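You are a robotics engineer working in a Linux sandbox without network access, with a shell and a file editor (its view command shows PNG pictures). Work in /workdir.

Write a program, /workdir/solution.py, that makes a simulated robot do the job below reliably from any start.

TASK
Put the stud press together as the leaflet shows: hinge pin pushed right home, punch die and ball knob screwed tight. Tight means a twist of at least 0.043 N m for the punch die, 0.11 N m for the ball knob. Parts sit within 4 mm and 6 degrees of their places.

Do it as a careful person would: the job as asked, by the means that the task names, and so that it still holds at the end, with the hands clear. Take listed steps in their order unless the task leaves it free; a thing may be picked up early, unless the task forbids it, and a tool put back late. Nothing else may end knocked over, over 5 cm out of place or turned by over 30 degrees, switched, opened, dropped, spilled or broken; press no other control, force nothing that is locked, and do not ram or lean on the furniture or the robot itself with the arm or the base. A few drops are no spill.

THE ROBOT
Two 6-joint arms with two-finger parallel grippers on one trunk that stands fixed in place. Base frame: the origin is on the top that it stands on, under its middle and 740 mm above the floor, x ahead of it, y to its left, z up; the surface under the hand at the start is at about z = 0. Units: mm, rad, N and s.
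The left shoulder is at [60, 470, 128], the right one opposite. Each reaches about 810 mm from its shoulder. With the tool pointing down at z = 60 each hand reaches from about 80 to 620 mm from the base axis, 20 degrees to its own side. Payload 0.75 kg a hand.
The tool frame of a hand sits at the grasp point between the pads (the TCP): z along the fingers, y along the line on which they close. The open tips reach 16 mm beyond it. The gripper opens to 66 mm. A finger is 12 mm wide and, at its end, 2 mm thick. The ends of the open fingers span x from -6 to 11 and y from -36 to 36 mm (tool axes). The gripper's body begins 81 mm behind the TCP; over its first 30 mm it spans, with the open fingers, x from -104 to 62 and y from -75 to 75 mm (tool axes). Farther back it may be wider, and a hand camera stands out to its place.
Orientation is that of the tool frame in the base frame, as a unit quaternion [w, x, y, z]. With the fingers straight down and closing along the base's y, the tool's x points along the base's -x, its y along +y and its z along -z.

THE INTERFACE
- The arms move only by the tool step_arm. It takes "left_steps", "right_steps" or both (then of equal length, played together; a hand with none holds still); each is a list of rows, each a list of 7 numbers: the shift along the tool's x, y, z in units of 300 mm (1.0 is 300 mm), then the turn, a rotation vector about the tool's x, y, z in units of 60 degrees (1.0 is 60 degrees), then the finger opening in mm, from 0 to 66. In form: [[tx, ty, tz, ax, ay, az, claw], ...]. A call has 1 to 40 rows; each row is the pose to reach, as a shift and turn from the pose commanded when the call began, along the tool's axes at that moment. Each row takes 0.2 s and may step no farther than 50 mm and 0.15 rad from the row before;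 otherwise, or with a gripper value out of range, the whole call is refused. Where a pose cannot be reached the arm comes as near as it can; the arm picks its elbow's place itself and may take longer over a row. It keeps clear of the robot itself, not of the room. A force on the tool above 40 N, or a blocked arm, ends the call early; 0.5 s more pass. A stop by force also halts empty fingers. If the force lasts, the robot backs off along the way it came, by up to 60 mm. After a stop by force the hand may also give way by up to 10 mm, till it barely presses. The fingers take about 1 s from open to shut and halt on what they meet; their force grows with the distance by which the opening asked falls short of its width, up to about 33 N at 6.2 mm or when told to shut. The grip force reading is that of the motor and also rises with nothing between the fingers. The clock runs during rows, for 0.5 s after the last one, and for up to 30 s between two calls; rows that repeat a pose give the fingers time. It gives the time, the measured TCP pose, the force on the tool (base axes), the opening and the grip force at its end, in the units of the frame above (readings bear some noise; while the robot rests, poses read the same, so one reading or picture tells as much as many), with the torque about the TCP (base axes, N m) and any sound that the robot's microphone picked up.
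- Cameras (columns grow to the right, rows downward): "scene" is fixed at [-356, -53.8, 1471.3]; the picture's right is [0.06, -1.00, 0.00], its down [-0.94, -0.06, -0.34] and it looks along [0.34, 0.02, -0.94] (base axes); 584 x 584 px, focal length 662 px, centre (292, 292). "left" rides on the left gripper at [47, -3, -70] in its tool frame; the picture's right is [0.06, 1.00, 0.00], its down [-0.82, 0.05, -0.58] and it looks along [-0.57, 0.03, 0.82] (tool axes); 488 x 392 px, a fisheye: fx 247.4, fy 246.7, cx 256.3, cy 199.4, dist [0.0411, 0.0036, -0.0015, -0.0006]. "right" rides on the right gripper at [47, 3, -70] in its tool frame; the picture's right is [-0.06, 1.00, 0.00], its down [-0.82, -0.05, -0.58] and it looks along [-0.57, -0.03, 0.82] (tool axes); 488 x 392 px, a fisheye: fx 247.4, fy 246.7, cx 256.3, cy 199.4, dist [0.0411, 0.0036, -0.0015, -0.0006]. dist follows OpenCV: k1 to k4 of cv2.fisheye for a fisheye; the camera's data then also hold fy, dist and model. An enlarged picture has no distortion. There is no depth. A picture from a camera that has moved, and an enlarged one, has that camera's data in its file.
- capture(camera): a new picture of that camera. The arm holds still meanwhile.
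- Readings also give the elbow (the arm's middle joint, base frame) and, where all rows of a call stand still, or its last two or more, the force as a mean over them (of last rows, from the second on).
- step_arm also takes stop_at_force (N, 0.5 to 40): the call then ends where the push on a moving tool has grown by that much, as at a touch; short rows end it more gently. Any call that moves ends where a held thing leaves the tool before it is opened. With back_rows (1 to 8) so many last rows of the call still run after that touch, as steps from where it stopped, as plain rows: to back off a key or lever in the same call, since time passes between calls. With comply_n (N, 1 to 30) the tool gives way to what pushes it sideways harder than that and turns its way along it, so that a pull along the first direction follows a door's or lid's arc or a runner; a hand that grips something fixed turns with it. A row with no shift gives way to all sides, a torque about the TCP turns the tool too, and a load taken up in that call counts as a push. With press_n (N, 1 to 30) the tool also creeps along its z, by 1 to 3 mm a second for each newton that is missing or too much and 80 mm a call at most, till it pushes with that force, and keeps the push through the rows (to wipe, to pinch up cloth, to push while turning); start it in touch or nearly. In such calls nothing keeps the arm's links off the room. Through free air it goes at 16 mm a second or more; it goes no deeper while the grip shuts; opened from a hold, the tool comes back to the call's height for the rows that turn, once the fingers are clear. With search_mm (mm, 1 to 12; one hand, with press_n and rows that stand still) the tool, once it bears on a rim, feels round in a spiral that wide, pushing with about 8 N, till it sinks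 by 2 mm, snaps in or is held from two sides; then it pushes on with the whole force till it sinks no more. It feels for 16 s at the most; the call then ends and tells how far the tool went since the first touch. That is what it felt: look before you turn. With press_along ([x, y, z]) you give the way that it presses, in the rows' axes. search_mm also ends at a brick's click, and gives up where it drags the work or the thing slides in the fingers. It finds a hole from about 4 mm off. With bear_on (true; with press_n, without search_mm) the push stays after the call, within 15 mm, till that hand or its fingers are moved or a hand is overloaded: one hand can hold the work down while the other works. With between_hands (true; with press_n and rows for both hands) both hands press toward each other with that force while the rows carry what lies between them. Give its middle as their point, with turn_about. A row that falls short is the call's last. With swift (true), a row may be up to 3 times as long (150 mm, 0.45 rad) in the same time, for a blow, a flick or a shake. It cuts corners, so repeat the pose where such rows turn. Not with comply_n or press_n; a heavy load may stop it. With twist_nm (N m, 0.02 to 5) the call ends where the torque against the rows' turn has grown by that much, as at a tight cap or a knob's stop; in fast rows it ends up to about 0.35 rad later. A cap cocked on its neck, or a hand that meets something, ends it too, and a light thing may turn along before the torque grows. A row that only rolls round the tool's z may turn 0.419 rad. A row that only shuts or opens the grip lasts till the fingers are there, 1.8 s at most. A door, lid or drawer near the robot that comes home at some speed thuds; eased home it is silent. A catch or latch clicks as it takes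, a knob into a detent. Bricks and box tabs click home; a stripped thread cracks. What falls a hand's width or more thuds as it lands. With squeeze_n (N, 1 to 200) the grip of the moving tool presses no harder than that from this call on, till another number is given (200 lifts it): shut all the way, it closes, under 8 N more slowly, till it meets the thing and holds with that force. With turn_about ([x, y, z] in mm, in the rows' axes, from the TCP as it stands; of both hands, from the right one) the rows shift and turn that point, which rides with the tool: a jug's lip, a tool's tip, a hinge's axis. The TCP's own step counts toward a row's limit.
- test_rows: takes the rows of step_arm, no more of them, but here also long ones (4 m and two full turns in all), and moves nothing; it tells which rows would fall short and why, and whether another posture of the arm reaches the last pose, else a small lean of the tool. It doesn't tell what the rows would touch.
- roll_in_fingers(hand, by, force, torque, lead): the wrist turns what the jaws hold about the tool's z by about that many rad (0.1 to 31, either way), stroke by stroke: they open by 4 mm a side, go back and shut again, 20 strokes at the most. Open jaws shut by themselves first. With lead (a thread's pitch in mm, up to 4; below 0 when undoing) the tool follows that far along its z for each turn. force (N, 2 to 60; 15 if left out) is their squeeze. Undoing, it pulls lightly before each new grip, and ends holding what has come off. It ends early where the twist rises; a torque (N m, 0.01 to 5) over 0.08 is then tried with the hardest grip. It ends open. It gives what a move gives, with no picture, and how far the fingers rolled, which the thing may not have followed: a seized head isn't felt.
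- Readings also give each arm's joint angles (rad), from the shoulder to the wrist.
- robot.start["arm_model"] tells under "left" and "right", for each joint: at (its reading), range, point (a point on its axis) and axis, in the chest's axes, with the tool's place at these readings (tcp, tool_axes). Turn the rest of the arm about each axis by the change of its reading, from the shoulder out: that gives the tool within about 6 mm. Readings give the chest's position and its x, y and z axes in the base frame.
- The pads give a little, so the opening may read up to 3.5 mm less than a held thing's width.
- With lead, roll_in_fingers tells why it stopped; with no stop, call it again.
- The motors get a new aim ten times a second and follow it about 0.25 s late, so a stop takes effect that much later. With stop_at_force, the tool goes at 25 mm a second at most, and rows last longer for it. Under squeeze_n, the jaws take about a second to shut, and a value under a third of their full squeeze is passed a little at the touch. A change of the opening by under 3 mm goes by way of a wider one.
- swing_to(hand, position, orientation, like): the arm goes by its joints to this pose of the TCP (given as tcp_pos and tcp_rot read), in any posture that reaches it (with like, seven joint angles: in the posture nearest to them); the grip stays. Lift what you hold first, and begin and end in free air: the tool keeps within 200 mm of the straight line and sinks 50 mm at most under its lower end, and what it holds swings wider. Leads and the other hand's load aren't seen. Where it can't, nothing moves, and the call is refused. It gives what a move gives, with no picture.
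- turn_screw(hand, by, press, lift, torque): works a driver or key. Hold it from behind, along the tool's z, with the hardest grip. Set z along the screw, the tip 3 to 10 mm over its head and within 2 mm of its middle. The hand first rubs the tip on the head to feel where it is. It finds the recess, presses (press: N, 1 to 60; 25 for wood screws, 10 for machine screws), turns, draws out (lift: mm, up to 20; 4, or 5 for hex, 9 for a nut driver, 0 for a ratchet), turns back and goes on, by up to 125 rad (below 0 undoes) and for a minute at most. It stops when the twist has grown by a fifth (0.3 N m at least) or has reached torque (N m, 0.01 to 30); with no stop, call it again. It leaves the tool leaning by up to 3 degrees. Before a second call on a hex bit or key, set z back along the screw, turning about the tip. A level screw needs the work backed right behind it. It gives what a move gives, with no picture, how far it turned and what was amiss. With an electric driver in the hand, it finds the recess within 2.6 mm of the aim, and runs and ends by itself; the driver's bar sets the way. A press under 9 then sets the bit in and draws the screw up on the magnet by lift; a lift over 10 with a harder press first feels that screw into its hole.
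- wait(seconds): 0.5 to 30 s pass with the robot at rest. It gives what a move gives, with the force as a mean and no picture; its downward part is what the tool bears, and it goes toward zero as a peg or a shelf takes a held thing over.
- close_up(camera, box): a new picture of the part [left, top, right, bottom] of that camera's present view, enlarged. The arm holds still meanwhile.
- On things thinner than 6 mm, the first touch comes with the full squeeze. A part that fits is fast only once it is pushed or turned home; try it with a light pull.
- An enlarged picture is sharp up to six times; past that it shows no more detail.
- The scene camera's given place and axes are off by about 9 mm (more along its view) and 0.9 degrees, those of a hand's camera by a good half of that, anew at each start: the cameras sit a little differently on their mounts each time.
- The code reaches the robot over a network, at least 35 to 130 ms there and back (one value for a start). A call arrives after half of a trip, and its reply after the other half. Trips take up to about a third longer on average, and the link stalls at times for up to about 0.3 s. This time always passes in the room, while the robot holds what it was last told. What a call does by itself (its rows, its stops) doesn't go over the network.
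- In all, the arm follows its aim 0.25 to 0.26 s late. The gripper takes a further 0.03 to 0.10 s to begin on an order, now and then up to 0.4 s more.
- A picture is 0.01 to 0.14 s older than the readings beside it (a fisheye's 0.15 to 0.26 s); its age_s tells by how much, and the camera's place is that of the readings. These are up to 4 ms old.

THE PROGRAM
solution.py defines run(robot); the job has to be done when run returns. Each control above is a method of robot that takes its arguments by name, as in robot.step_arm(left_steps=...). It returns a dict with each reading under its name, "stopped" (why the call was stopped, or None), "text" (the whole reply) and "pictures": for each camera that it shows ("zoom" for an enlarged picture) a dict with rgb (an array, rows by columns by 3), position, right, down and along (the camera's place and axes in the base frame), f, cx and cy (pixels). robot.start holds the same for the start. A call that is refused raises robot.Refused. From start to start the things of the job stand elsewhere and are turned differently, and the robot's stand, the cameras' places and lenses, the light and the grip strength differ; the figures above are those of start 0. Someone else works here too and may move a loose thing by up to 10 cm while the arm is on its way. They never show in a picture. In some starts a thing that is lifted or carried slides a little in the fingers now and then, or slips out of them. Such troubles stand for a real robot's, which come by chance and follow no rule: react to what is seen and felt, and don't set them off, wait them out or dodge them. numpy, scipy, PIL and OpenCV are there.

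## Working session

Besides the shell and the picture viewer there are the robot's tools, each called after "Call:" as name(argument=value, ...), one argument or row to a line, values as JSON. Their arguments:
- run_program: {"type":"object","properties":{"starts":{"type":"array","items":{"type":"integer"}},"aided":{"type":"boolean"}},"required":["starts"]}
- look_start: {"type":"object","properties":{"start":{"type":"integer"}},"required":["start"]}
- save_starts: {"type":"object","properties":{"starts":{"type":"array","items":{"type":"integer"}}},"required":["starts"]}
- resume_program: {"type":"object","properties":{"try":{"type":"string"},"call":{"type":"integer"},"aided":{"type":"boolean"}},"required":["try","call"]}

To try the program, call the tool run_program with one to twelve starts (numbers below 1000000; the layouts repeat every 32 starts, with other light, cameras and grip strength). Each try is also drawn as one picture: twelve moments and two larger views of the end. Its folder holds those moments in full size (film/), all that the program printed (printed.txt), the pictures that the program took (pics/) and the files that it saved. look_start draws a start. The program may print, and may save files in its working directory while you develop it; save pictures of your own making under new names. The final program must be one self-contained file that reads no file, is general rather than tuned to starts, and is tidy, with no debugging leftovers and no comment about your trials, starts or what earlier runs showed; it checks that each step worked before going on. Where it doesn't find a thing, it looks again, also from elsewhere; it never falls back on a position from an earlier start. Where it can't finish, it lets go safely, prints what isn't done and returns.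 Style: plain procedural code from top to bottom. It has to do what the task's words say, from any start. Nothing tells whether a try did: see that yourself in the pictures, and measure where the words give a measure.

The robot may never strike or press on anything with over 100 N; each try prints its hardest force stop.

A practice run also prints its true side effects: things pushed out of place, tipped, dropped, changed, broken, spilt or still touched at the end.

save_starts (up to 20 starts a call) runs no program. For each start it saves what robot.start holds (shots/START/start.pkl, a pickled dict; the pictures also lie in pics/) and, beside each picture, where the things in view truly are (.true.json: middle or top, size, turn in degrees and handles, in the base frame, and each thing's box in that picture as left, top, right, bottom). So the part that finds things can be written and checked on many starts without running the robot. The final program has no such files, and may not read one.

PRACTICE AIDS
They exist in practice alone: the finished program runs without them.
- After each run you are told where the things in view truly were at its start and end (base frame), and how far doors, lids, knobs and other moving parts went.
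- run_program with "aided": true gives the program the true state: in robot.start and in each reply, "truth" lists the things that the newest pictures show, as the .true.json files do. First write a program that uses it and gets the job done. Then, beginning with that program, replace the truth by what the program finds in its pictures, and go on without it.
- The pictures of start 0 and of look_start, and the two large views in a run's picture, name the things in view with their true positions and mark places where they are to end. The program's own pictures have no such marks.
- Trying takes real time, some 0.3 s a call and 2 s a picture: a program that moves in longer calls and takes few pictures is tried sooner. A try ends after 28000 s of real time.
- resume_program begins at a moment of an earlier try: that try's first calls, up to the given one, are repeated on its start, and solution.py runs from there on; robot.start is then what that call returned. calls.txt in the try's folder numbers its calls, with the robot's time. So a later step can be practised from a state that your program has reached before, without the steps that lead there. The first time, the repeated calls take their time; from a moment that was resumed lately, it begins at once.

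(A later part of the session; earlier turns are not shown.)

```bash
cd /workdir; cat src/f_motion.py src/j_frame.py
```

```text
# ---------------------------------------------------------------- moving

class Setback(Exception):
    """A step did not work out."""


link = SimpleNamespace(robot=None, dice=np.random.default_rng(0))


def take_readings(reply):
    for hand, arm in arms.items():
        arm.q = motor_angles(hand, reply)
        arm.goal = getattr(arm, "goal", arm.q)
        arm.gap, arm.squeeze = reply[hand + "_finger_gap"], reply[hand + "_finger_force"]
        arm.force, arm.torque = np.array(reply[hand + "_contact_force"]), np.array(reply[hand + "_torque"])
    return reply


def send(hand, rows, **options):
    """Moves one arm, and makes sure that both hands still have what they held."""
    reply, mover = take_readings(link.robot.step_arm(**{hand + "_steps": rows}, **options)), arms[hand]
    if reply["stopped"]:
        mover.goal, mover.play = mover.q, np.zeros(6)
    for side, arm in arms.items():
        told = side == hand and "left the tool" in (reply["stopped"] or "")
        if arm.held and (told or arm.gap < arm.width - 5):
            name, arm.held = arm.held, None
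            mover.goal = mover.goal if reply["stopped"] else mover.q
            mislaid[name] = tool_pose(side) @ arm.grip
            raise Setback(f"the {name} slipped out of the {side} hand")
    return reply


def give(hand, q):
    """How far each joint sags under the arm's weight, and half the width of the band in which friction holds it."""
    elbow, wrist, T = arm_points(hand, q)
    fore, tool = unit(wrist - elbow), T[:3, 2]
    wrist_loads = -np.cross([fore, unit(np.cross(fore, tool)), tool], 6.4 * tool - 1.6 * T[:3, 0])[:, 2]
    elbow, wrist, tip = (np.array([elbow, wrist, T[:3, 3]]) - SHOULDER[hand]) @ heading(q[0]) / 1000
    upper, lower = 0.7 * elbow + 1.2 * wrist + 0.5 * tip, 1.2 * wrist + 0.5 * tip - 1.7 * elbow
    sag = np.array([0, 24 * upper, 20 * lower, *wrist_loads])
    band = np.array([5.0, 3.0 + 10 * abs(upper), 4.8 + 6 * abs(lower), 3.0, 2.6, 5.0])
    return sag / 1000, band * arms[hand].drag / 1000


def motor_aim(hand, q, play):
    """What the motors must be told, to stand at q with their friction taken up by so much."""
    sag, band = give(hand, q)
    return q - sag + play * band


def rows_between(start, poses, opening):
    steps = inv(start) @ poses
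    return np.column_stack([steps[:, :3, 3] / 300, rotvec(steps) / (60 * DEG), [opening] * len(steps)]).tolist()


def drive(hand, path, opening=None, rest=0, lean=False, **options):
    """Leads the motors through the postures of `path`, one a row, making up for each joint's sag and friction.

    The path counts from where the arm stands; with `lean`, from where it was last sent,
    so that a push on something stays on.
    """
    arm = arms[hand]
    arm.opening = float(np.clip(arm.opening if opening is None else opening, 0, 66))
    if not lean:
        arm.play = np.clip(arm.play + 0.6 * (arm.goal - arm.q) / give(hand, arm.q)[1], -1, 1)
        arm.goal = arm.q
    aims, play, path = [motor_aim(hand, arm.goal, arm.play)], arm.play, list(path) or [arm.goal if lean else arm.q]
    for q in path + path[-1:] * rest:
        play, arm.goal = np.clip(play + (q - arm.goal) / 5e-4, -1, 1), q
        aim = motor_aim(hand, q, play)
        step = offset(ideal_pose(hand, aims[-1]), ideal_pose(hand, aim))
        aims += list(np.linspace(aims[-1], aim, int(max(norm(step[:3]) / 46, norm(step[3:]) / 0.138)) + 2)[1:])
    arm.play, arm.swing, poses = play, play - arm.play, ideal_pose(hand, np.array(aims))
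    for first in range(0, len(poses) - 1, 40):
        reply = send(hand, rows_between(poses[first], poses[first + 1:first + 41], arm.opening), **options)
        if reply["stopped"]:
            break
    return reply


def pushing(hand, T, force, point):
    """The posture to aim at, so that the soft arm has its tool at T and pushes with this force (N) at this point."""
    q = exact_joints(hand, T)
    rates = carry(point - T[:3, 3]) @ chain_pose(hand, q, arms[hand].errors)[1][:, JOINT_LINKS]
    return q + force @ rates[:3] / 1000 / STIFFNESS


def load_of(hand):
    return (arms[hand].held, arms[hand].grip) if arms[hand].held else None


def paced(hand, corners, solids):
    """Rows along straight lines in joint space that start and end gently and pass the solids slowly."""
    fine = np.vstack([corners[:1]] + [np.linspace(a, b, 41)[1:] for a, b in zip(corners, corners[1:])])
    poses = ideal_pose(hand, fine)
    steps = offset(poses[:-1], poses[1:])
    cost = np.max([norm(steps[:, :3]) / 38, norm(steps[:, 3:]) / 0.115, np.abs(np.diff(fine, axis=0)).max(1) / 0.17], 0)
    cost *= 1 + 2 * ramp(clearance(hand, fine[1:], solids, load=load_of(hand)), 30, 12)
    done = np.append(0, np.cumsum(cost + 1e-9))
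    count = int(done[-1] + 2.2)
    speed = np.minimum(np.minimum(np.arange(count) + 1, count - np.arange(count)) / 2.5, 1)
    marks = np.cumsum(speed) / speed.sum() * done[-1]
    return np.stack([np.interp(marks, done, column) for column in fine.T], 1)


def side_step(hand, q):
    """A random posture near q, mostly higher up or drawn back."""
    dice, T = link.dice, ideal_pose(hand, q)
    kind, size = dice.integers(5), dice.uniform(0.3, 1.5)
    if kind == 0:
        return ideal_joints(hand, moved(back(T, 50 * size), z=dice.uniform(0, 30)))
    if kind == 1:
        return ideal_joints(hand, moved(T, *size * dice.normal((0, 0, 60), 30)))
    if kind == 2:
        return q + size * dice.normal((0, -0.15, 0, 0, 0, 0), 0.04)
    if kind == 3:
        return q + size * dice.normal((0, -0.1, 0, 0, 0, 0), (0.12, 0.12, 0.15, 0.3, 0.3, 0.5))
    return q + (dice.uniform(JOINT_LOW, JOINT_HIGH) - q) * 0.3 * size


def find_route(hand, start, end, solids):
    """Corners of a way through joint space that keeps clear of the solids, or None."""
    room = min(joint_room(hand, start), 0) - 0.03
    ends = clearance(hand, [start, end], solids, load=load_of(hand))
    scale, margin = np.array([600, 600, 500, 220, 220, 110]), 22

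    def free(a, b):
        q = np.linspace(a, b, int(norm((b - a) * scale) / 16) + 2)
        need = [gap - 2 + 0.004 * margin * np.maximum(norm((q - tip) * scale) - 25, 0) for gap, tip in zip(ends, (start, end))]
        need = np.minimum(np.minimum(*need), margin)
        return np.all(joint_room(hand, q) > room) and all(
            np.all(clearance(hand, q[part], solids, load=load_of(hand)) > need[part])
            for part in (slice(None, None, -4), slice(None)))

    if free(start, end):
        return [start, end]
    trees = [[[start]], [[end]]]
    for count in range(900):
        margin = 22 - count / 75
        grown, facing = trees[count % 2], trees[1 - count % 2]
        base = grown[link.dice.integers(len(grown))]
        q = side_step(hand, base[-1])
        if free(base[-1], q):
            grown.append(base + [q])
            for branch in sorted(facing, key=lambda way: norm((way[-1] - q) * scale))[:2]:
                if free(q, branch[-1]):
                    route = grown[-1] + branch[::-1]
                    route = route[::-1] if count % 2 else route
                    for i in range(len(route) - 2, 0, -1):
                        if free(route[i - 1], route[i + 1]):
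                            del route[i]
                    return route
    return None


def go_to_best(hand, poses, cost, skip=(), opening=None, rest=0):
    """Travels through free air to the cheapest pose that there is a way to, and tells which it was."""
    solids = surroundings(hand, skip)
    arms[hand].opening = arms[hand].opening if opening is None else opening
    for i in np.argsort(cost)[:5]:
        route = np.isfinite(cost[i]) and find_route(hand, arms[hand].q, exact_joints(hand, poses[i]), solids)
        if route:
            reply = drive(hand, paced(hand, np.array(route), solids), rest=rest)
            if reply["stopped"]:
                raise Setback(f"the {hand} arm was stopped on its way: {reply['stopped']}")
            return i
    raise Setback(f"the {hand} arm has no free way")


def travel(hand, target, **options):
    go_to_best(hand, [target], [0], **options)


def line(hand, start, end, step, pivot=np.eye(4)):
    """Postures in which a point of the tool goes straight from one pose to another."""
    a, b = start @ pivot, end @ pivot
    d = offset(a, b)
    count = int(max(norm(d[:3]) / step, norm(d[3:]) / min(0.1, step / 150))) + 1
    return [exact_joints(hand, between(a, b, (k + 1) / count) @ inv(pivot)) for k in range(count)]


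def slide(hand, target, step=10.0, lean=False, pivot=np.eye(4), **options):
    """Goes straight to a pose, by so many mm a row."""
    start = tool_pose(hand, arms[hand].goal if lean else None)
    return drive(hand, line(hand, start, target, step, pivot), lean=lean, **options)


def settle(hand, target, within=0.8, tries=6, weights=(1, 1, 1), pivot=np.eye(4)):
    """Corrects the arm until a point of the tool rests at the target, leaving alone the joints that are right.

    From how far a joint falls short where it turns back, its friction is learnt.
    """
    arm = arms[hand]
    aim = exact_joints(hand, target)
    for left in range(tries, -1, -1):
        reached, rates = chain_pose(hand, arm.q, arm.errors)
        miss = offset(reached @ pivot, target @ pivot)
        there = norm(miss[:3] * weights) < within and norm(miss[3:]) < 0.012 * max(within, 1)
        if there or not left:
            return there
        if norm(miss[:3]) > 6 or norm(miss[3:]) > 0.025 * max(within, 1):
            slide(hand, target, 4, pivot=pivot)
            continue
        rates = carry(reached[:3, :3] @ pivot[:3, 3]) @ rates[:, JOINT_LINKS] * np.append(weights, [60] * 3)[:, None]
        moving = np.abs(aim - arm.q) * norm(rates.T) > np.array([2.0, 2.0, 1.6, 0, 0, 0]) * within
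        step = np.zeros(6)
        step[moving] = np.linalg.lstsq(rates[:, moving], rates @ (aim - arm.q), rcond=0.05)[0]
        step[np.abs(step) * norm(rates.T) < 0.3 * within] = 0
        drive(hand, np.linspace(arm.q, arm.q + np.clip(step, -0.06, 0.06), 3)[1:])
        short = np.clip((arm.goal - arm.q) / give(hand, arm.q)[1], -1, 1)
        arm.drag = np.clip(arm.drag * (1 + 0.12 * arm.swing * short), 0.5, 1.4)


def set_fingers(hand, opening, lean=False, **options):
    return drive(hand, [], opening, rest=2, lean=lean, **options)


def roll(hand, angle, step=0.4, **options):
    """Turns the wrist alone, by so many rad a row."""
    arm, count = arms[hand], min(int(abs(angle) / step) + 1, 40)
    rows = [[0, 0, 0, 0, 0, angle * (k + 1) / count / (60 * DEG), arm.opening] for k in range(count)]
    reply = send(hand, rows, **options)
    if not reply["stopped"]:
        arm.goal, arm.play[5] = arm.goal + angle * np.eye(6)[5], 0
    return reply


def moved(T, x=0.0, y=0.0, z=0.0):
    """T shifted along the base's axes."""
    return shift(x, y, z) @ T


def back(T, distance):
    """T drawn back along its own z."""
    return T @ shift(0, 0, -distance)


def posture_cost(hand, q):
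    """Grows toward the ends of the joints' ranges, a straight wrist and a stretched arm."""
    room = joint_room(hand, q)
    cost = 12 * ramp(room, 0.35, 0) ** 2 + 6 * ramp(q[..., 4], 0.7, 0.2) + 4 * ramp(q[..., 2], 1.2, 0.5)
    return np.where(room > 0, cost + 0.4 * np.abs(q[..., 3]) + 0.2 * np.abs(q[..., 5]), np.inf)


def rate_poses(hand, poses, solids, opening=None, load=None, want=15.0, need=2.0):
    """The cost of each row of poses that the arm has to pass in turn; infinite where it cannot."""
    q = rough_joints(hand, poses)
    cost = posture_cost(hand, q).max(1)
    cost[np.abs(np.diff(q, axis=1)).max((1, 2), initial=0) > 1.5] = np.inf
    cost[back(poses, HAND_LENGTH)[..., 2, 3].min(1) < 70] = np.inf
    gap = np.full(len(q), 30.0)
    for k in range(q.shape[1]):
        i = np.flatnonzero(np.isfinite(cost) & (gap > need))
        if len(i):
            gap[i] = np.minimum(gap[i], clearance(hand, q[i, k], solids, opening, load))
    return np.where(gap > need, cost + 20 * ramp(gap, want, need) ** 2, np.inf)


def circle(hand, tool, axis, radius):
    """Leads the tool once round a small circle about the axis, and back to its middle."""
    spokes = (aimed(axis, (0.3, 0.5, 0.7)) @ SPINS[::3])[:, :3, 0]
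    path = [exact_joints(hand, moved(tool, *radius * spoke)) for spoke in [*spokes, spokes[0], np.zeros(3)]]
    drive(hand, path, lean=True)


def park(hand):
    side = np.sign(SHOULDER[hand][1])
    spot_ = aimed(-EZ, -heading(-0.5 * side), (270, 360 * side, 300))
    if norm((spot_ - tool_pose(hand))[:3, 3]) > 25:
        travel(hand, spot_)


def park_both():
    for hand in HANDS:
        park(hand)


def nearer_hand(point):
    return min(HANDS, key=lambda hand: norm(SHOULDER[hand] - point))


# ---------------------------------------------------------------- setting the frame to rights

# The frame is too heavy to lift. It is slid to where both hands reach all of it, and turned about its pivot.
WORK_YAW, WORK_SPOT = -50 * DEG, np.array([180.0, 15.0, 0.0])
PIVOT = shift(-48, 0, 0)
SPANNER_PLAY = 51 * DEG
LOOSE = ("ram", "punch", "pin", "knob")


def footprint(yaws):
    """Points on the rim of the frame's foot, from its pivot, at each of the yaws."""
    rim = FRAME_OUTLINE["edges"][:, :3]
    return apply(turn(EZ, yaws) @ inv(PIVOT), rim[rim[:, 2] < 5][::3] * (1, 1, 0) + 6 * EZ).reshape(-1, 3)


def plan_frame():
    """Where the frame's pivot should go, by what angle to turn it there, and the loose parts in the way."""
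    here, yaw = (world["frame"] @ PIVOT)[:3, 3], azimuth(world["frame"][:3, 0])
    loose = [name for name in LOOSE if name in world]
    fixed = obstacles(["frame", "table", *loose])
    short, plans = wrap(WORK_YAW - yaw), []
    for angle in (short, short - 2 * np.pi * np.sign(short)):
        swept = footprint(yaw + np.linspace(0, angle, int(abs(angle) / 0.15) + 2))
        for spot_ in [here, *(WORK_SPOT + grid(50, 10))]:
            way = [footprint(yaw) + here + (spot_ - here) * share for share in (0.3, 0.6)]
            points = np.vstack([swept + spot_] + way)
            cost = 60 * ramp(distance_to(fixed, swept + spot_, 25).min(), 22, -8) ** 2 + 1.5 * abs(angle)
            cost += 8 * (norm(spot_ - WORK_SPOT) / 40) ** 2 + 0.05 * norm(spot_ - here) + 9 * (norm(spot_ - here) > 0)
            cost += 60 * ramp(norm((spot_ + 48 * heading(WORK_YAW) - SHOULDER["right"])[:2]), 485, 525) ** 2
            blocking = [name for name in loose
                        if distance_to(placed(MODELS[name]["solids"], world[name]), points, 20).min() < 16]
            plans.append((cost + 12 * len(blocking), spot_, angle, blocking, points))
    return min(plans, key=lambda plan_: plan_[0])[1:]


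def refind_frame(hand, guess):
    """Finds the frame again near the guess, after it has moved."""
    guesses = guess @ PIVOT @ turn(EZ, np.arange(-32, 33, 8) * DEG) @ inv(PIVOT)
    for _ in range(3):
        world["frame"] = guess
        go_to_best(hand, *viewpoints(hand, apply(guess, (-40, 0, 100)), (260, 320), (25, 55)), rest=2)
        del world["frame"]
        if search_frame(snap(hand), guesses, 40):
            return
    find_frame(hand)


def turn_frame(angle):
    """Turns the frame on the spot, with the open fingers as a spanner across its arm."""
    pivot = world["frame"] @ PIVOT
    hand = nearer_hand(pivot[:3, 3])
    roll = angle + np.sign(angle) * SPANNER_PLAY
    tools = pivot @ shift(0, 0, 147) @ turn(EZ, np.array([0, np.pi])) @ turn(EX, np.pi)
    ends = rough_joints(hand, tools)[:, 5, None] - [0, roll]
    tool = tools[go_to_best(hand, back(tools, 45), np.abs(ends).max(1), opening=66)]
    settle(hand, back(tool, 45), 2, 3)
    slide(hand, tool, 10)
    for part in np.linspace(0, roll, int(abs(roll) / 0.9) + 2)[1:]:
        sunk = tool[2, 3] + tool_pose(hand, arms[hand].goal)[2, 3] - tool_pose(hand)[2, 3]
        slide(hand, moved(tool, z=max(sunk - tool[2, 3], -10)) @ turn(EZ, -part), 15, lean=True)
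    slide(hand, tool_pose(hand) @ turn(EZ, np.sign(angle) * (SPANNER_PLAY - 0.05)), 15)
    guess = standing(*tool_pose(hand)[:2, 3], 0, azimuth(pivot[:3, 0]) + angle) @ inv(PIVOT)
    slide(hand, back(tool_pose(hand), 45), 10)
    refind_frame(hand, guess)
    park(hand)


def drag_frame(way):
    """Slides the frame by its anvil, low enough not to tip it."""
    tools = (world["frame"] @ SPINS[:, None] @ back(across(27, [-45, -55]), 9)).reshape(-1, 4, 4)
    costs = {}
    for hand in HANDS:
        costs[hand] = rate_poses(hand, approach(tools), surroundings(hand), 56, want=8, need=0.5)
        costs[hand] += rate_poses(hand, approach(moved(tools, *way)), surroundings(hand, ["frame"]), 56, need=3)
        costs[hand] += 0.2 * np.abs(tools[:, :3, 1] @ way)
    hand = min(HANDS, key=lambda side: costs[side].min())
    tool = tools[go_to_best(hand, back(tools, 45), costs[hand], opening=56)]
    arms[hand].wide, arms[hand].way_out = 56, back(tool, 45)
    settle(hand, back(tool, 45), 2.5, 2)
    reach_in(hand, tool)
    drive(hand, [], 0, rest=1, squeeze_n=200)
    start, force = tool_pose(hand), 10.0
    for _ in range(12):
        here = tool_pose(hand)
        left = way - (here - start)[:3, 3] * (1, 1, 0)
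        if norm(left) < 6 or force > 30 or arms[hand].gap < 30:
            break
        ahead = moved(start, *way - left + unit(left) * min(norm(left) - 3, 10))
        aim = pushing(hand, ahead, force * unit(left) + 4 * EZ, here[:3, 3])
        if drive(hand, np.linspace(arms[hand].goal, aim, 7)[1:], lean=True)["stopped"]:
            break
        force += 2.5 * (norm((tool_pose(hand) - here)[:3, 3]) < 5)
    gone = (tool_pose(hand) - start)[:3, 3] * (1, 1, 0)
    guess = moved(world["frame"] @ turn(EZ, 0.0075 * gone @ world["frame"][:3, 1]), *gone)
    let_go(hand)
    refind_frame(hand, guess)
    park(hand)


def can_take(name, frame):
    """Tells whether a loose part could be taken, if the frame stood so and the other parts were gone."""
    stand, world["frame"] = world["frame"], frame
    ways = [(hand, grasp) for grasp in PARTS[name].shifting for hand in HANDS]
    possible = any(rate_grasp(hand, name, world[name], grasp, LOOSE)[0] < 45 for hand, grasp in ways)
    world["frame"] = stand
    return possible


def set_frame():
    """Brings the frame to its working stand, after shifting the loose parts that it would hit or hem in."""
    passed = np.zeros((0, 3))
    for _ in range(10):
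        spot_, angle, blocking, swept = plan_frame()
        way = spot_ - (world["frame"] @ PIVOT)[:3, 3]
        if norm(way) < 14 and abs(angle) < 7 * DEG:
            break
        stand = standing(*spot_, azimuth(world["frame"][:3, 0]) + angle) @ inv(PIVOT)
        blocking += [name for name in LOOSE if name in world and not can_take(name, stand) and can_take(name, world["frame"])]
        if blocking:
            locate(blocking[0])
            if not restage(blocking[0], swept):
                make_room(blocking[0], swept)
            park_both()
            continue
        passed = np.vstack([passed, swept])
        if norm(way) > 14:
            drag_frame(way)
        else:
            turn_frame(np.clip(angle, -1.8, 1.8))
    for hand in HANDS[::-1]:
        study_frame(hand, 1)
        park(hand)
    for name in ("die tray", "lever tray"):
        if distance_to(placed(MODELS[name]["solids"], world[name]), passed, 20).min(initial=20) < 14:
            look_closely(name, world[name])
```

```bash
cd /workdir; cat dev/sh.sh; cat dev/harness.py; cat dev/all.py; cat dev/build.py
```

```text
#!/bin/bash
# sh.sh run from to [grep -v pattern]
P="${4:-  fit \|spot\|hover}"
grep -v "$P" /workdir/runs/$1/log.txt | grep -v 'None ..stops so far' | cut -c1-${W:-210} | awk -v a=$2 -v b=$3 '{n=substr($1,2)+0; if(n>=a&&n<=b)print}'

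import sys,traceback
DEV=SimpleNamespace(n=0,t=0,truth={},last=None,t0=time.time(),depth=0,cps=0)
def fm(x):
    if isinstance(x,(float,np.floating)): return round(float(x),2)
    if isinstance(x,np.ndarray): return x.round(1).tolist() if x.size<8 else 'at'+str(x[:3,3].round(1).tolist()) if x.shape==(4,4) else f'<{x.shape}>'
    if isinstance(x,(list,tuple)): return [fm(y) for y in x] if len(x)<14 else '<list>'
    if isinstance(x,dict): return '<d>'
    if isinstance(x,SimpleNamespace): return '<g>'
    if isinstance(x,np.bool_): return bool(x)
    return x
def log(*a):
    with open('log.txt','a') as f: print(f'[{DEV.n} {DEV.t:.0f}s]'+' '*DEV.depth,*[fm(x) for x in a],file=f)
NAMES={'stud press frame':'frame','cup die':'cup','return spring':'spring','press lever':'lever','hinge pin':'pin','punch die':'punch','ball knob':'knob','stud press leaflet':'leaflet'}
def _note(r):
    for t in r.get('truth') or []: DEV.truth[NAMES.get(t['name'],t['name'])]=t
    if 't' in r: DEV.t=r['t']
    DEV.last=r
def extra(r): return [l for l in r['text'].split('\n') if l and not l.strip().startswith(('stops so far','left_','right_','chest','t:','left joints','right joints'))]
class Proxy:
    def __init__(s,r): s.r=r; s.start=r.start; s.Refused=r.Refused; _note(r.start)
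    def __getattr__(s,k):
        def f(**kw):
            if DEV.t>DEV.max_t: raise Abort('out of time')
            DEV.n+=1
            try: r=getattr(s.r,k)(**kw)
            except s.Refused as e: log('REFUSED',k,e,chain()); raise
            _note(r)
            if 'left_tcp_pos' in r:
                with open('moves.pkl','ab') as f: pickle.dump((DEV.n,k,kw,{a:b for a,b in r.items() if a not in('pictures','truth','text')}),f)
            if k not in('capture','close_up') and (extra(r) or r.get('stopped')): log('   >',k,str({a:b for a,b in kw.items() if 'steps' not in a}),r.get('stopped'),str([x for x in extra(r) if not r.get('stopped') or r['stopped'][:30] not in x]))
            return r
        return f
def chain(): return '>'.join(f.name for f in traceback.extract_stack() if f.name in globals() and f.name not in('run','finish','assemble','chain','g'))
class Abort(BaseException): pass
DEV.max_setbacks=6; DEV.max_t=3000; DEV.setbacks=0
def _sb(s,m):
    Exception.__init__(s,m); log('!!! SETBACK',m,chain()); DEV.setbacks+=1
    if DEV.setbacks>=DEV.max_setbacks: raise Abort('too many setbacks')
Setback.__init__=_sb
_as_view=as_view
def as_view(hand,picture):
    v=_as_view(hand,picture); v['n']=DEV.n
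    os.makedirs('views',exist_ok=True)
    pickle.dump(dict(v,rgb=picture['rgb'],truth=dict(DEV.truth),world=dict(world),arms={h:dict(vars(a)) for h,a in arms.items()}),open(f'views/{DEV.n:04d}.pkl','wb'))
    return v
def checkpoint(tag,**more):
    pickle.dump(dict(n=DEV.n,arms={h:vars(a) for h,a in arms.items()},world=world,survey=vars(survey),truth=DEV.truth,more=more,mounted=list(mounted),mislaid=mislaid),open(f'cp_{tag}.pkl','wb')); log('CHECKPOINT',tag,'call',DEV.n,'real',round(time.time()-DEV.t0),'cpu',round(time.process_time()))
def restore(path):
    d=pickle.load(open(path,'rb')); DEV.n=d['n']; DEV.truth=d['truth']
    for h in HANDS: vars(arms[h]).update(d['arms'][h])
    world.clear(); world.update(d['world']); vars(survey).update(d['survey']); mounted[:]=d.get('mounted',[]); mislaid.update(d.get('mislaid',{}))
    return d['more']
def st(h,tag='',ref=None):
    a=arms[h]; T=tool_pose(h); F=world['frame']
    log(tag,h[0],'tcp(frame)',apply(inv(F),T[:3,3]).round(1),'lag',(offset(T,tool_pose(h,a.goal))*[1,1,1,57,57,57]).round(1),'F',(a.force@F[:3,:3]).round(1),'T',(a.torque@F[:3,:3]).round(2),'gap',a.gap,a.squeeze)
def true_frame():
    t=DEV.truth['frame']; return standing(*t['centre'][:2],0,(t['yaw']-90)*DEG)@inv(FRAME_MIDDLE)
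def start(robot,cp=None):
    link.robot=Proxy(robot)
    if 'left_tcp_pos' in robot.start: take_readings(robot.start)
    S=pickle.load(open(os.path.dirname(cp)+'/lens.pkl','rb')) if cp else {h:{k:v for k,v in robot.start['pictures'][h].items() if k!='rgb'} for h in HANDS}
    DEV.lens=S; pickle.dump(S,open('lens.pkl','wb'))
    if cp:
        m=restore(cp)
        if "left_tcp_pos" in robot.start: take_readings(robot.start)
        return m
    for h in HANDS: as_view(h,robot.start['pictures'][h])
def report(h):
    log(h,'offs',(arms[h].errors[JOINT_LINKS]*57.3).round(2),'mount',(arms[h].errors[-6:]*[1,1,1,57,57,57]).round(1),'frame err',(offset(true_frame(),world['frame'])[[0,1,5]]*[1,1,57]).round(1) if 'frame' in DEV.truth else '',str([(round(float(s['share']),2),round(float(s['misfit']),1)) for s in survey.sightings if s['hand']==h]))
def tr(n):
    if n not in DEV.truth or 'frame' not in DEV.truth: return ''
    t=DEV.truth[n]; return f"TRUE {t['centre']} in frame {apply(inv(true_frame()),t['centre']).round(1).tolist()} yaw {t['yaw']} tilt {t['tilt']}"
def rel(*names):
    link.robot.capture(camera='scene')
    for n in names: log('   ',n,tr(n))
def held(h):
    a=arms[h]
    if not a.held: return ''
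    o=off_place(a.held,held_pose(h)); return f"{a.held} aside {o[0]:.1f} gap {o[1]:.1f} tilt {o[2]/DEG:.1f} lag {(offset(tool_pose(h),tool_pose(h,a.goal))[:3]@world['frame'][:3,:3]).round(1)} fingers {a.gap}"
def traced(name,after=lambda r,*a,**k: r,enter=False):
    f=globals()[name]
    def g(*a,**k):
        if enter: log('>>',name,*[x for x in a if not isinstance(x,(np.ndarray,SimpleNamespace)) or getattr(x,'size',99)<4]); DEV.depth+=1
        try: r=f(*a,**k)
        finally: DEV.depth-=enter
        if after: log(name,after(r,*a,**k))
        return r
    globals()[name]=g
    for k_,v in STEPS.items():
        if v is f: STEPS[k_]=g
def where(n):
    if n not in world: return None
    o=off_place(n,world[n]) if n in PLACES else (99,0,0)
    return (apply(world[n],MODELS[n]['middle']),'z',world[n][:3,2].round(2).tolist(),f'aside {o[0]:.1f} gap {o[1]:.1f} tilt {o[2]/DEG:.1f}' if o[0]<25 else '',tr(n))
traced('spot',lambda r,n,*a,**k:str((n,[(round(float(x[1]),2),round(float(x[2]),2),apply(x[3],MODELS[n]['middle']).round().tolist()) for x in r[:2]])))
traced('look_closely',lambda r,n,*a:(n,r,where(n)))
traced('inspect',lambda r,n,*a:(n,r,where(n)))
traced('still_there',lambda r,n,*a:(n,r))
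traced('search_frame',lambda r,*a:(r,round(float(survey.sightings[-1]['share']),2) if r else '',(world['frame']@PIVOT)[:2,3] if r else '',azimuth(world['frame'][:3,0])/DEG if r else ''))
traced('choose_grasp',lambda r,n,T:(n,r[0],(r[2].price,r[2].opening,'tool z',r[1][:3,2]) if r[2] else ''))
traced('plan_frame',lambda r:(r[0],r[1]/DEG,r[2]))
traced('take',lambda r,h,*a:(arms[h].gap,arms[h].squeeze),True)
traced('gauge',lambda r,h,*a,**k:held(h))
traced('hover',lambda r,h,*a,**k:held(h))
traced('feed',lambda r,h,*a,**k:held(h))
traced('work_pin_in',lambda r,h,*a,**k:held(h))
traced('thread_in',lambda r,h,*a,**k:held(h),True)
traced('slot_lever',lambda r,h,*a,**k:held(h),True)
traced('roll',lambda r,h,a,*b,**k:(h,a,'q5',arms[h].q[5],'T',float(arms[h].torque@tool_pose(h)[:3,2]),'gap',arms[h].gap,arms[h].squeeze,'tcp',apply(inv(world['frame']),tool_pose(h)[:3,3])))
traced('gap_seen'); traced('ram_lift'); traced('show_hole',lambda r,h:r/DEG); traced('circle',lambda r,h,t,a,rad:(h,rad))
traced('find_hole',lambda r,*a:None if r is None else r.round(2).tolist())
for _n in 'make_room seek set_frame drag_frame turn_frame restage put_down locate screw_home clear_hands let_go bring fit_cup fit_spring fit_ram fit_punch fit_lever fit_pin fit_knob straighten_lever reach_for_knob'.split(): traced(_n,None,True)
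def checkpointed(name,tag):
    f=globals()[name]
    def g(*a,**k):
        r=f(*a,**k); DEV.cps+=1; checkpoint(tag(*a)); return r
    globals()[name]=g
_look_round=look_round
def look_round():
    first='leaflet' not in world; _look_round()
    if first: report('left'); report('right'); checkpoint('seen')
checkpointed('set_frame',lambda:'frame')
_note_frame=note_frame
def note_frame(T):
    _note_frame(T)
    if sys._getframe(1).f_code.co_name=='assemble': checkpoint(mounted[-1])
_home_in=home_in
def home_in(name,views,guesses,shifts,doubt,cameras=None,slack=1.0):
    T,sh=_home_in(name,views,guesses,shifts,doubt,cameras,slack)
    if len(views)<=2:
        log('     fit',name,[v['n'] for v in views],round(float(sh),2),'moved',(offset(guesses[0],T)*[1,1,1,57,57,57]).round(1))
        os.makedirs('fits',exist_ok=True)
        for v,c in zip(views,cameras or [camera_pose(v) for v in views]): cv2.imwrite(f'fits/{v["n"]:04d}_{name}.jpg',draw(v,c,[(MODELS[name],T)],1,scr=screens(v,[name])))
    return T,sh
_settle=settle
def settle(hand,target,within=0.8,tries=6,weights=(1,1,1),pivot=np.eye(4)):
    n=DEV.n; m0=offset(tool_pose(hand)@pivot,target@pivot); r=_settle(hand,target,within,tries,weights,pivot); m=offset(tool_pose(hand)@pivot,target@pivot)
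    with open('settle.txt','a') as f: print(n,hand[0],within,tries,DEV.n-n,r,round(norm(m0[:3]*weights),1),round(norm(m[:3]*weights),1),arms[hand].drag.round(2),file=f)
    return r
def whole(robot,cp=None):
    start(robot,cp)
    try: finish(robot)
    except Abort as e: log('ABORT',str(e)); print('ABORT',e); DEV.max_t=1e9
    except Exception: log(traceback.format_exc()); print(traceback.format_exc()[-300:])
    log('END',mounted,'real',round(time.time()-DEV.t0),'cpu',round(time.process_time())); rel(*PLACES)

def sway_(): return (inv(world['frame'])@place_of('knob'))[:3,3].round(1).tolist()
traced('anchors_for',lambda r,n,v:(n,r[1],sway_() if n in('knob',) else ''))
_swing=swing_straight
def swing_straight(h):
    log('swing from',sway_(),tr('knob'),'tcp',apply(inv(world['frame']),tool_pose(h)[:3,3])); _swing(h); link.robot.capture(camera='scene'); log('swung',tr('knob'),'tcp',apply(inv(world['frame']),tool_pose(h)[:3,3]))
def run(robot): whole(robot)
import glob,sys
s=''.join(open(f).read() for f in sorted(glob.glob('/workdir/src/[a-z]_*.py')))
if len(sys.argv)>1: s+=''.join(open(f'/workdir/dev/{n}.py').read() for n in ['tools','harness']+sys.argv[1:])
compile(s,'solution.py','exec'); open('/workdir/solution.py','w').write(s); print(len(s.split('\n')),'lines')
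```

```bash
cd /workdir; ls runs | tail -30; python3 dev/stat.py 050; grep -h SETBACK runs/050_*/log.txt | head -40
```

```text
047_start4
047_start6
047_start7
047_start8
047_start9
048_start4
049_start1
049_start10
049_start11
049_start12
049_start13
049_start15
049_start2
049_start4
049_start6
049_start7
049_start8
049_start9
050_start0
050_start11
050_start14
050_start3
050_start33
050_start34
050_start36
050_start38
050_start42
050_start44
050_start47
050_start5
0 S S [seen 165] Rpi D T T T [fram 191] cu1 [cup 64] [spri 52] ra1 ra1 [ram 67] Rpu [punc 255] sl1 pi1 w w [leve 153] P [pin 42] Rkn h29. !! h31. !! h6.7 kn2 [knob 415] P
3 S S [seen 178] Rpi D T T T [fram 195] cu2 [cup 55] [spri 50] ra4 ra1 [ram 102] Rpu [punc 271] sl1 pi9 w w w [leve 195] [pin 19] h0.6 kn2 [knob 281] P
5 S S [seen 258] D T T T [fram 147] cu1 [cup 62] [spri 57] ra4 ra1 [ram 101] Rpu [punc 259] Rpi sl1 !! S sl2 pi3 w w [leve 370] P [pin 35] h2.0 kn3 [knob 271] P
11 !! S S [seen 259] D T T [fram 125] cu1 [cup 61] [spri 52] ra3 ra3 [ram 83] Rpu o o o o !! !! [punc 662] S Rpi sl1 pi1 w w [leve 246] P [pin 48] h0.3 kn3 [knob 278] P
14 S S [seen 179] D T [fram 79] cu1 [cup 58] [spri 54] ra1 ra5 [ram 100] Rpu [punc 250] Rpi !! Rpi sl1 pi1 w w [leve 240] [pin 13] h0.3 kn4 [knob 282] P
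33 S S [seen 177] Rpi D T T T [fram 202] cu2 [cup 72] [spri 60] ra1 ra1 [ram 71] Rpu !! [punc 339] sl2 pi3 w w [leve 161] P [pin 33] h0.2 kn2 [knob 280] P
34 S S [seen 196] D D T T D [fram 186] cu1 [cup 72] [spri 58] ra1 ra1 [ram 74] Rpu [punc 284] sl1 pi6 w w [leve 190] P [pin 36] h0.5 kn5 [knob 307] P
36 S S [seen 158] T [fram 55] cu2 [cup 63] [spri 59] ra2 ra1 [ram 82] Rpu [punc 252] !! sl3 pi1 w w o w o w o w w [leve 371] [pin 17] Rkn Rkn Rkn Rkn !! Rkn Rkn Rkn Rkn !! h0.4 kn3 [knob 551] P
38 S S [seen 167] T [fram 55] cu3 [cup 77] [spri 55] ra2 ra1 !! ra2 ra1 !! ra9 ra1 [ram 358] Rpu [punc 243] Rpi sl1 pi5 w w [leve 199] P [pin 35] Rkn h0.0 kn2 [knob 319] P
42 S S [seen 170] T T [fram 70] cu1 [cup 64] [spri 67] ra1 ra1 [ram 67] Rpu [punc 246] sl1 pi1 w w [leve 140] P [pin 48] Rkn h0.1 kn3 [knob 319] P
44 S S [seen 203] D T [fram 78] cu1 [cup 72] [spri 64] ra2 ra1 [ram 87] Rpu [punc 291] sl1 pi1 w w w [leve 165] [pin 16] h0.2 kn3 [knob 273] P
47 S S [seen 166] D T [fram 84] cu1 [cup 56] [spri 57] ra1 ra1 [ram 74] Rpu [punc 262] sl1 pi1 w w [leve 132] P [pin 34] Rkn h0.1 kn3 [knob 333] P
[455 1063s]  !!! SETBACK the knob's hole points aside whole>fit_knob>_sb
[481 1125s]  !!! SETBACK the knob's hole points aside whole>fit_knob>_sb
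[48 130s] !!! SETBACK the leaflet was not found whole>look_round>look_round>find_leaflet>_sb
[410 831s]  !!! SETBACK the punch does not sit right whole>fit_punch>confirm>_sb
[493 1021s]  !!! SETBACK the punch does not sit right whole>fit_punch>confirm>_sb
[366 760s]    !!! SETBACK the fingers missed the pin whole>fit_lever>stage>restage>take>_sb
[307 656s]  !!! SETBACK the punch cannot be made out in the fingers whole>fit_punch>line_up>gauge>_sb
[444 812s]   !!! SETBACK the lever does not go between the cheeks whole>fit_lever>slot_lever>_sb
[661 1214s]  !!! SETBACK the knob could not be laid ready whole>fit_knob>fetch>stage>_sb
[754 1352s]  !!! SETBACK the knob could not be laid ready whole>fit_knob>fetch>stage>_sb
[197 423s]  !!! SETBACK the ram sticks whole>fit_ram>feed>_sb
[249 518s]  !!! SETBACK the ram sticks whole>fit_ram>feed>_sb
[480 1026s]  !!! SETBACK the pin slipped out of the left hand whole>fit_lever>watch_lever>go_and_see>go_to_best>drive>send>_sb
```

```bash
cd /workdir; grep -n "CHECKPOINT\|SETBACK" runs/050_start36/log.txt runs/050_start0/log.txt runs/050_start38/log.txt | cut -c1-200
```

```text
runs/050_start36/log.txt:43:[52 158s] CHECKPOINT seen call 52 real 255 cpu 34
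runs/050_start36/log.txt:49:[70 213s] CHECKPOINT frame call 70 real 317 cpu 39
runs/050_start36/log.txt:83:[108 276s] CHECKPOINT cup call 108 real 401 cpu 44
runs/050_start36/log.txt:108:[140 335s] CHECKPOINT spring call 140 real 467 cpu 47
runs/050_start36/log.txt:151:[191 417s] CHECKPOINT ram call 191 real 575 cpu 52
runs/050_start36/log.txt:230:[334 669s] CHECKPOINT punch call 334 real 1028 cpu 60
runs/050_start36/log.txt:317:[444 812s]   !!! SETBACK the lever does not go between the cheeks whole>fit_lever>slot_lever>_sb
runs/050_start36/log.txt:387:[560 1040s] CHECKPOINT lever call 560 real 1599 cpu 77
runs/050_start36/log.txt:394:[565 1057s] CHECKPOINT pin call 565 real 1618 cpu 78
runs/050_start36/log.txt:449:[661 1214s]  !!! SETBACK the knob could not be laid ready whole>fit_knob>fetch>stage>_sb
runs/050_start36/log.txt:506:[754 1352s]  !!! SETBACK the knob could not be laid ready whole>fit_knob>fetch>stage>_sb
runs/050_start36/log.txt:579:[864 1608s] CHECKPOINT knob call 864 real 2424 cpu 106
runs/050_start0/log.txt:41:[53 165s] CHECKPOINT seen call 53 real 277 cpu 39
runs/050_start0/log.txt:72:[129 356s] CHECKPOINT frame call 129 real 488 cpu 61
runs/050_start0/log.txt:98:[163 420s] CHECKPOINT cup call 163 real 557 cpu 63
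runs/050_start0/log.txt:122:[192 472s] CHECKPOINT spring call 192 real 619 cpu 66
runs/050_start0/log.txt:157:[231 539s] CHECKPOINT ram call 231 real 699 cpu 70
runs/050_start0/log.txt:216:[339 794s] CHECKPOINT punch call 339 real 1153 cpu 81
runs/050_start0/log.txt:263:[405 947s] CHECKPOINT lever call 405 real 1389 cpu 88
runs/050_start0/log.txt:278:[420 989s] CHECKPOINT pin call 420 real 1428 cpu 90
runs/050_start0/log.txt:304:[455 1063s]  !!! SETBACK the knob's hole points aside whole>fit_knob>_sb
runs/050_start0/log.txt:322:[481 1125s]  !!! SETBACK the knob's hole points aside whole>fit_knob>_sb
runs/050_start0/log.txt:393:[606 1404s] CHECKPOINT knob call 606 real 2060 cpu 105
runs/050_start38/log.txt:44:[53 167s] CHECKPOINT seen call 53 real 287 cpu 40
runs/050_start38/log.txt:50:[71 222s] CHECKPOINT frame call 71 real 347 cpu 45
runs/050_start38/log.txt:89:[123 299s] CHECKPOINT cup call 123 real 449 cpu 50
runs/050_start38/log.txt:113:[154 354s] CHECKPOINT spring call 154 real 512 cpu 53
runs/050_start38/log.txt:148:[197 423s]  !!! SETBACK the ram sticks whole>fit_ram>feed>_sb
runs/050_start38/log.txt:186:[249 518s]  !!! SETBACK the ram sticks whole>fit_ram>feed>_sb
runs/050_start38/log.txt:289:[389 712s] CHECKPOINT ram call 389 real 980 cpu 74
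runs/050_start38/log.txt:345:[501 955s] CHECKPOINT punch call 501 real 1401 cpu 83
runs/050_start38/log.txt:422:[609 1154s] CHECKPOINT lever call 609 real 1698 cpu 95
runs/050_start38/log.txt:437:[622 1189s] CHECKPOINT pin call 622 real 1736 cpu 98
runs/050_start38/log.txt:516:[758 1508s] CHECKPOINT knob call 758 real 2273 cpu 108
```

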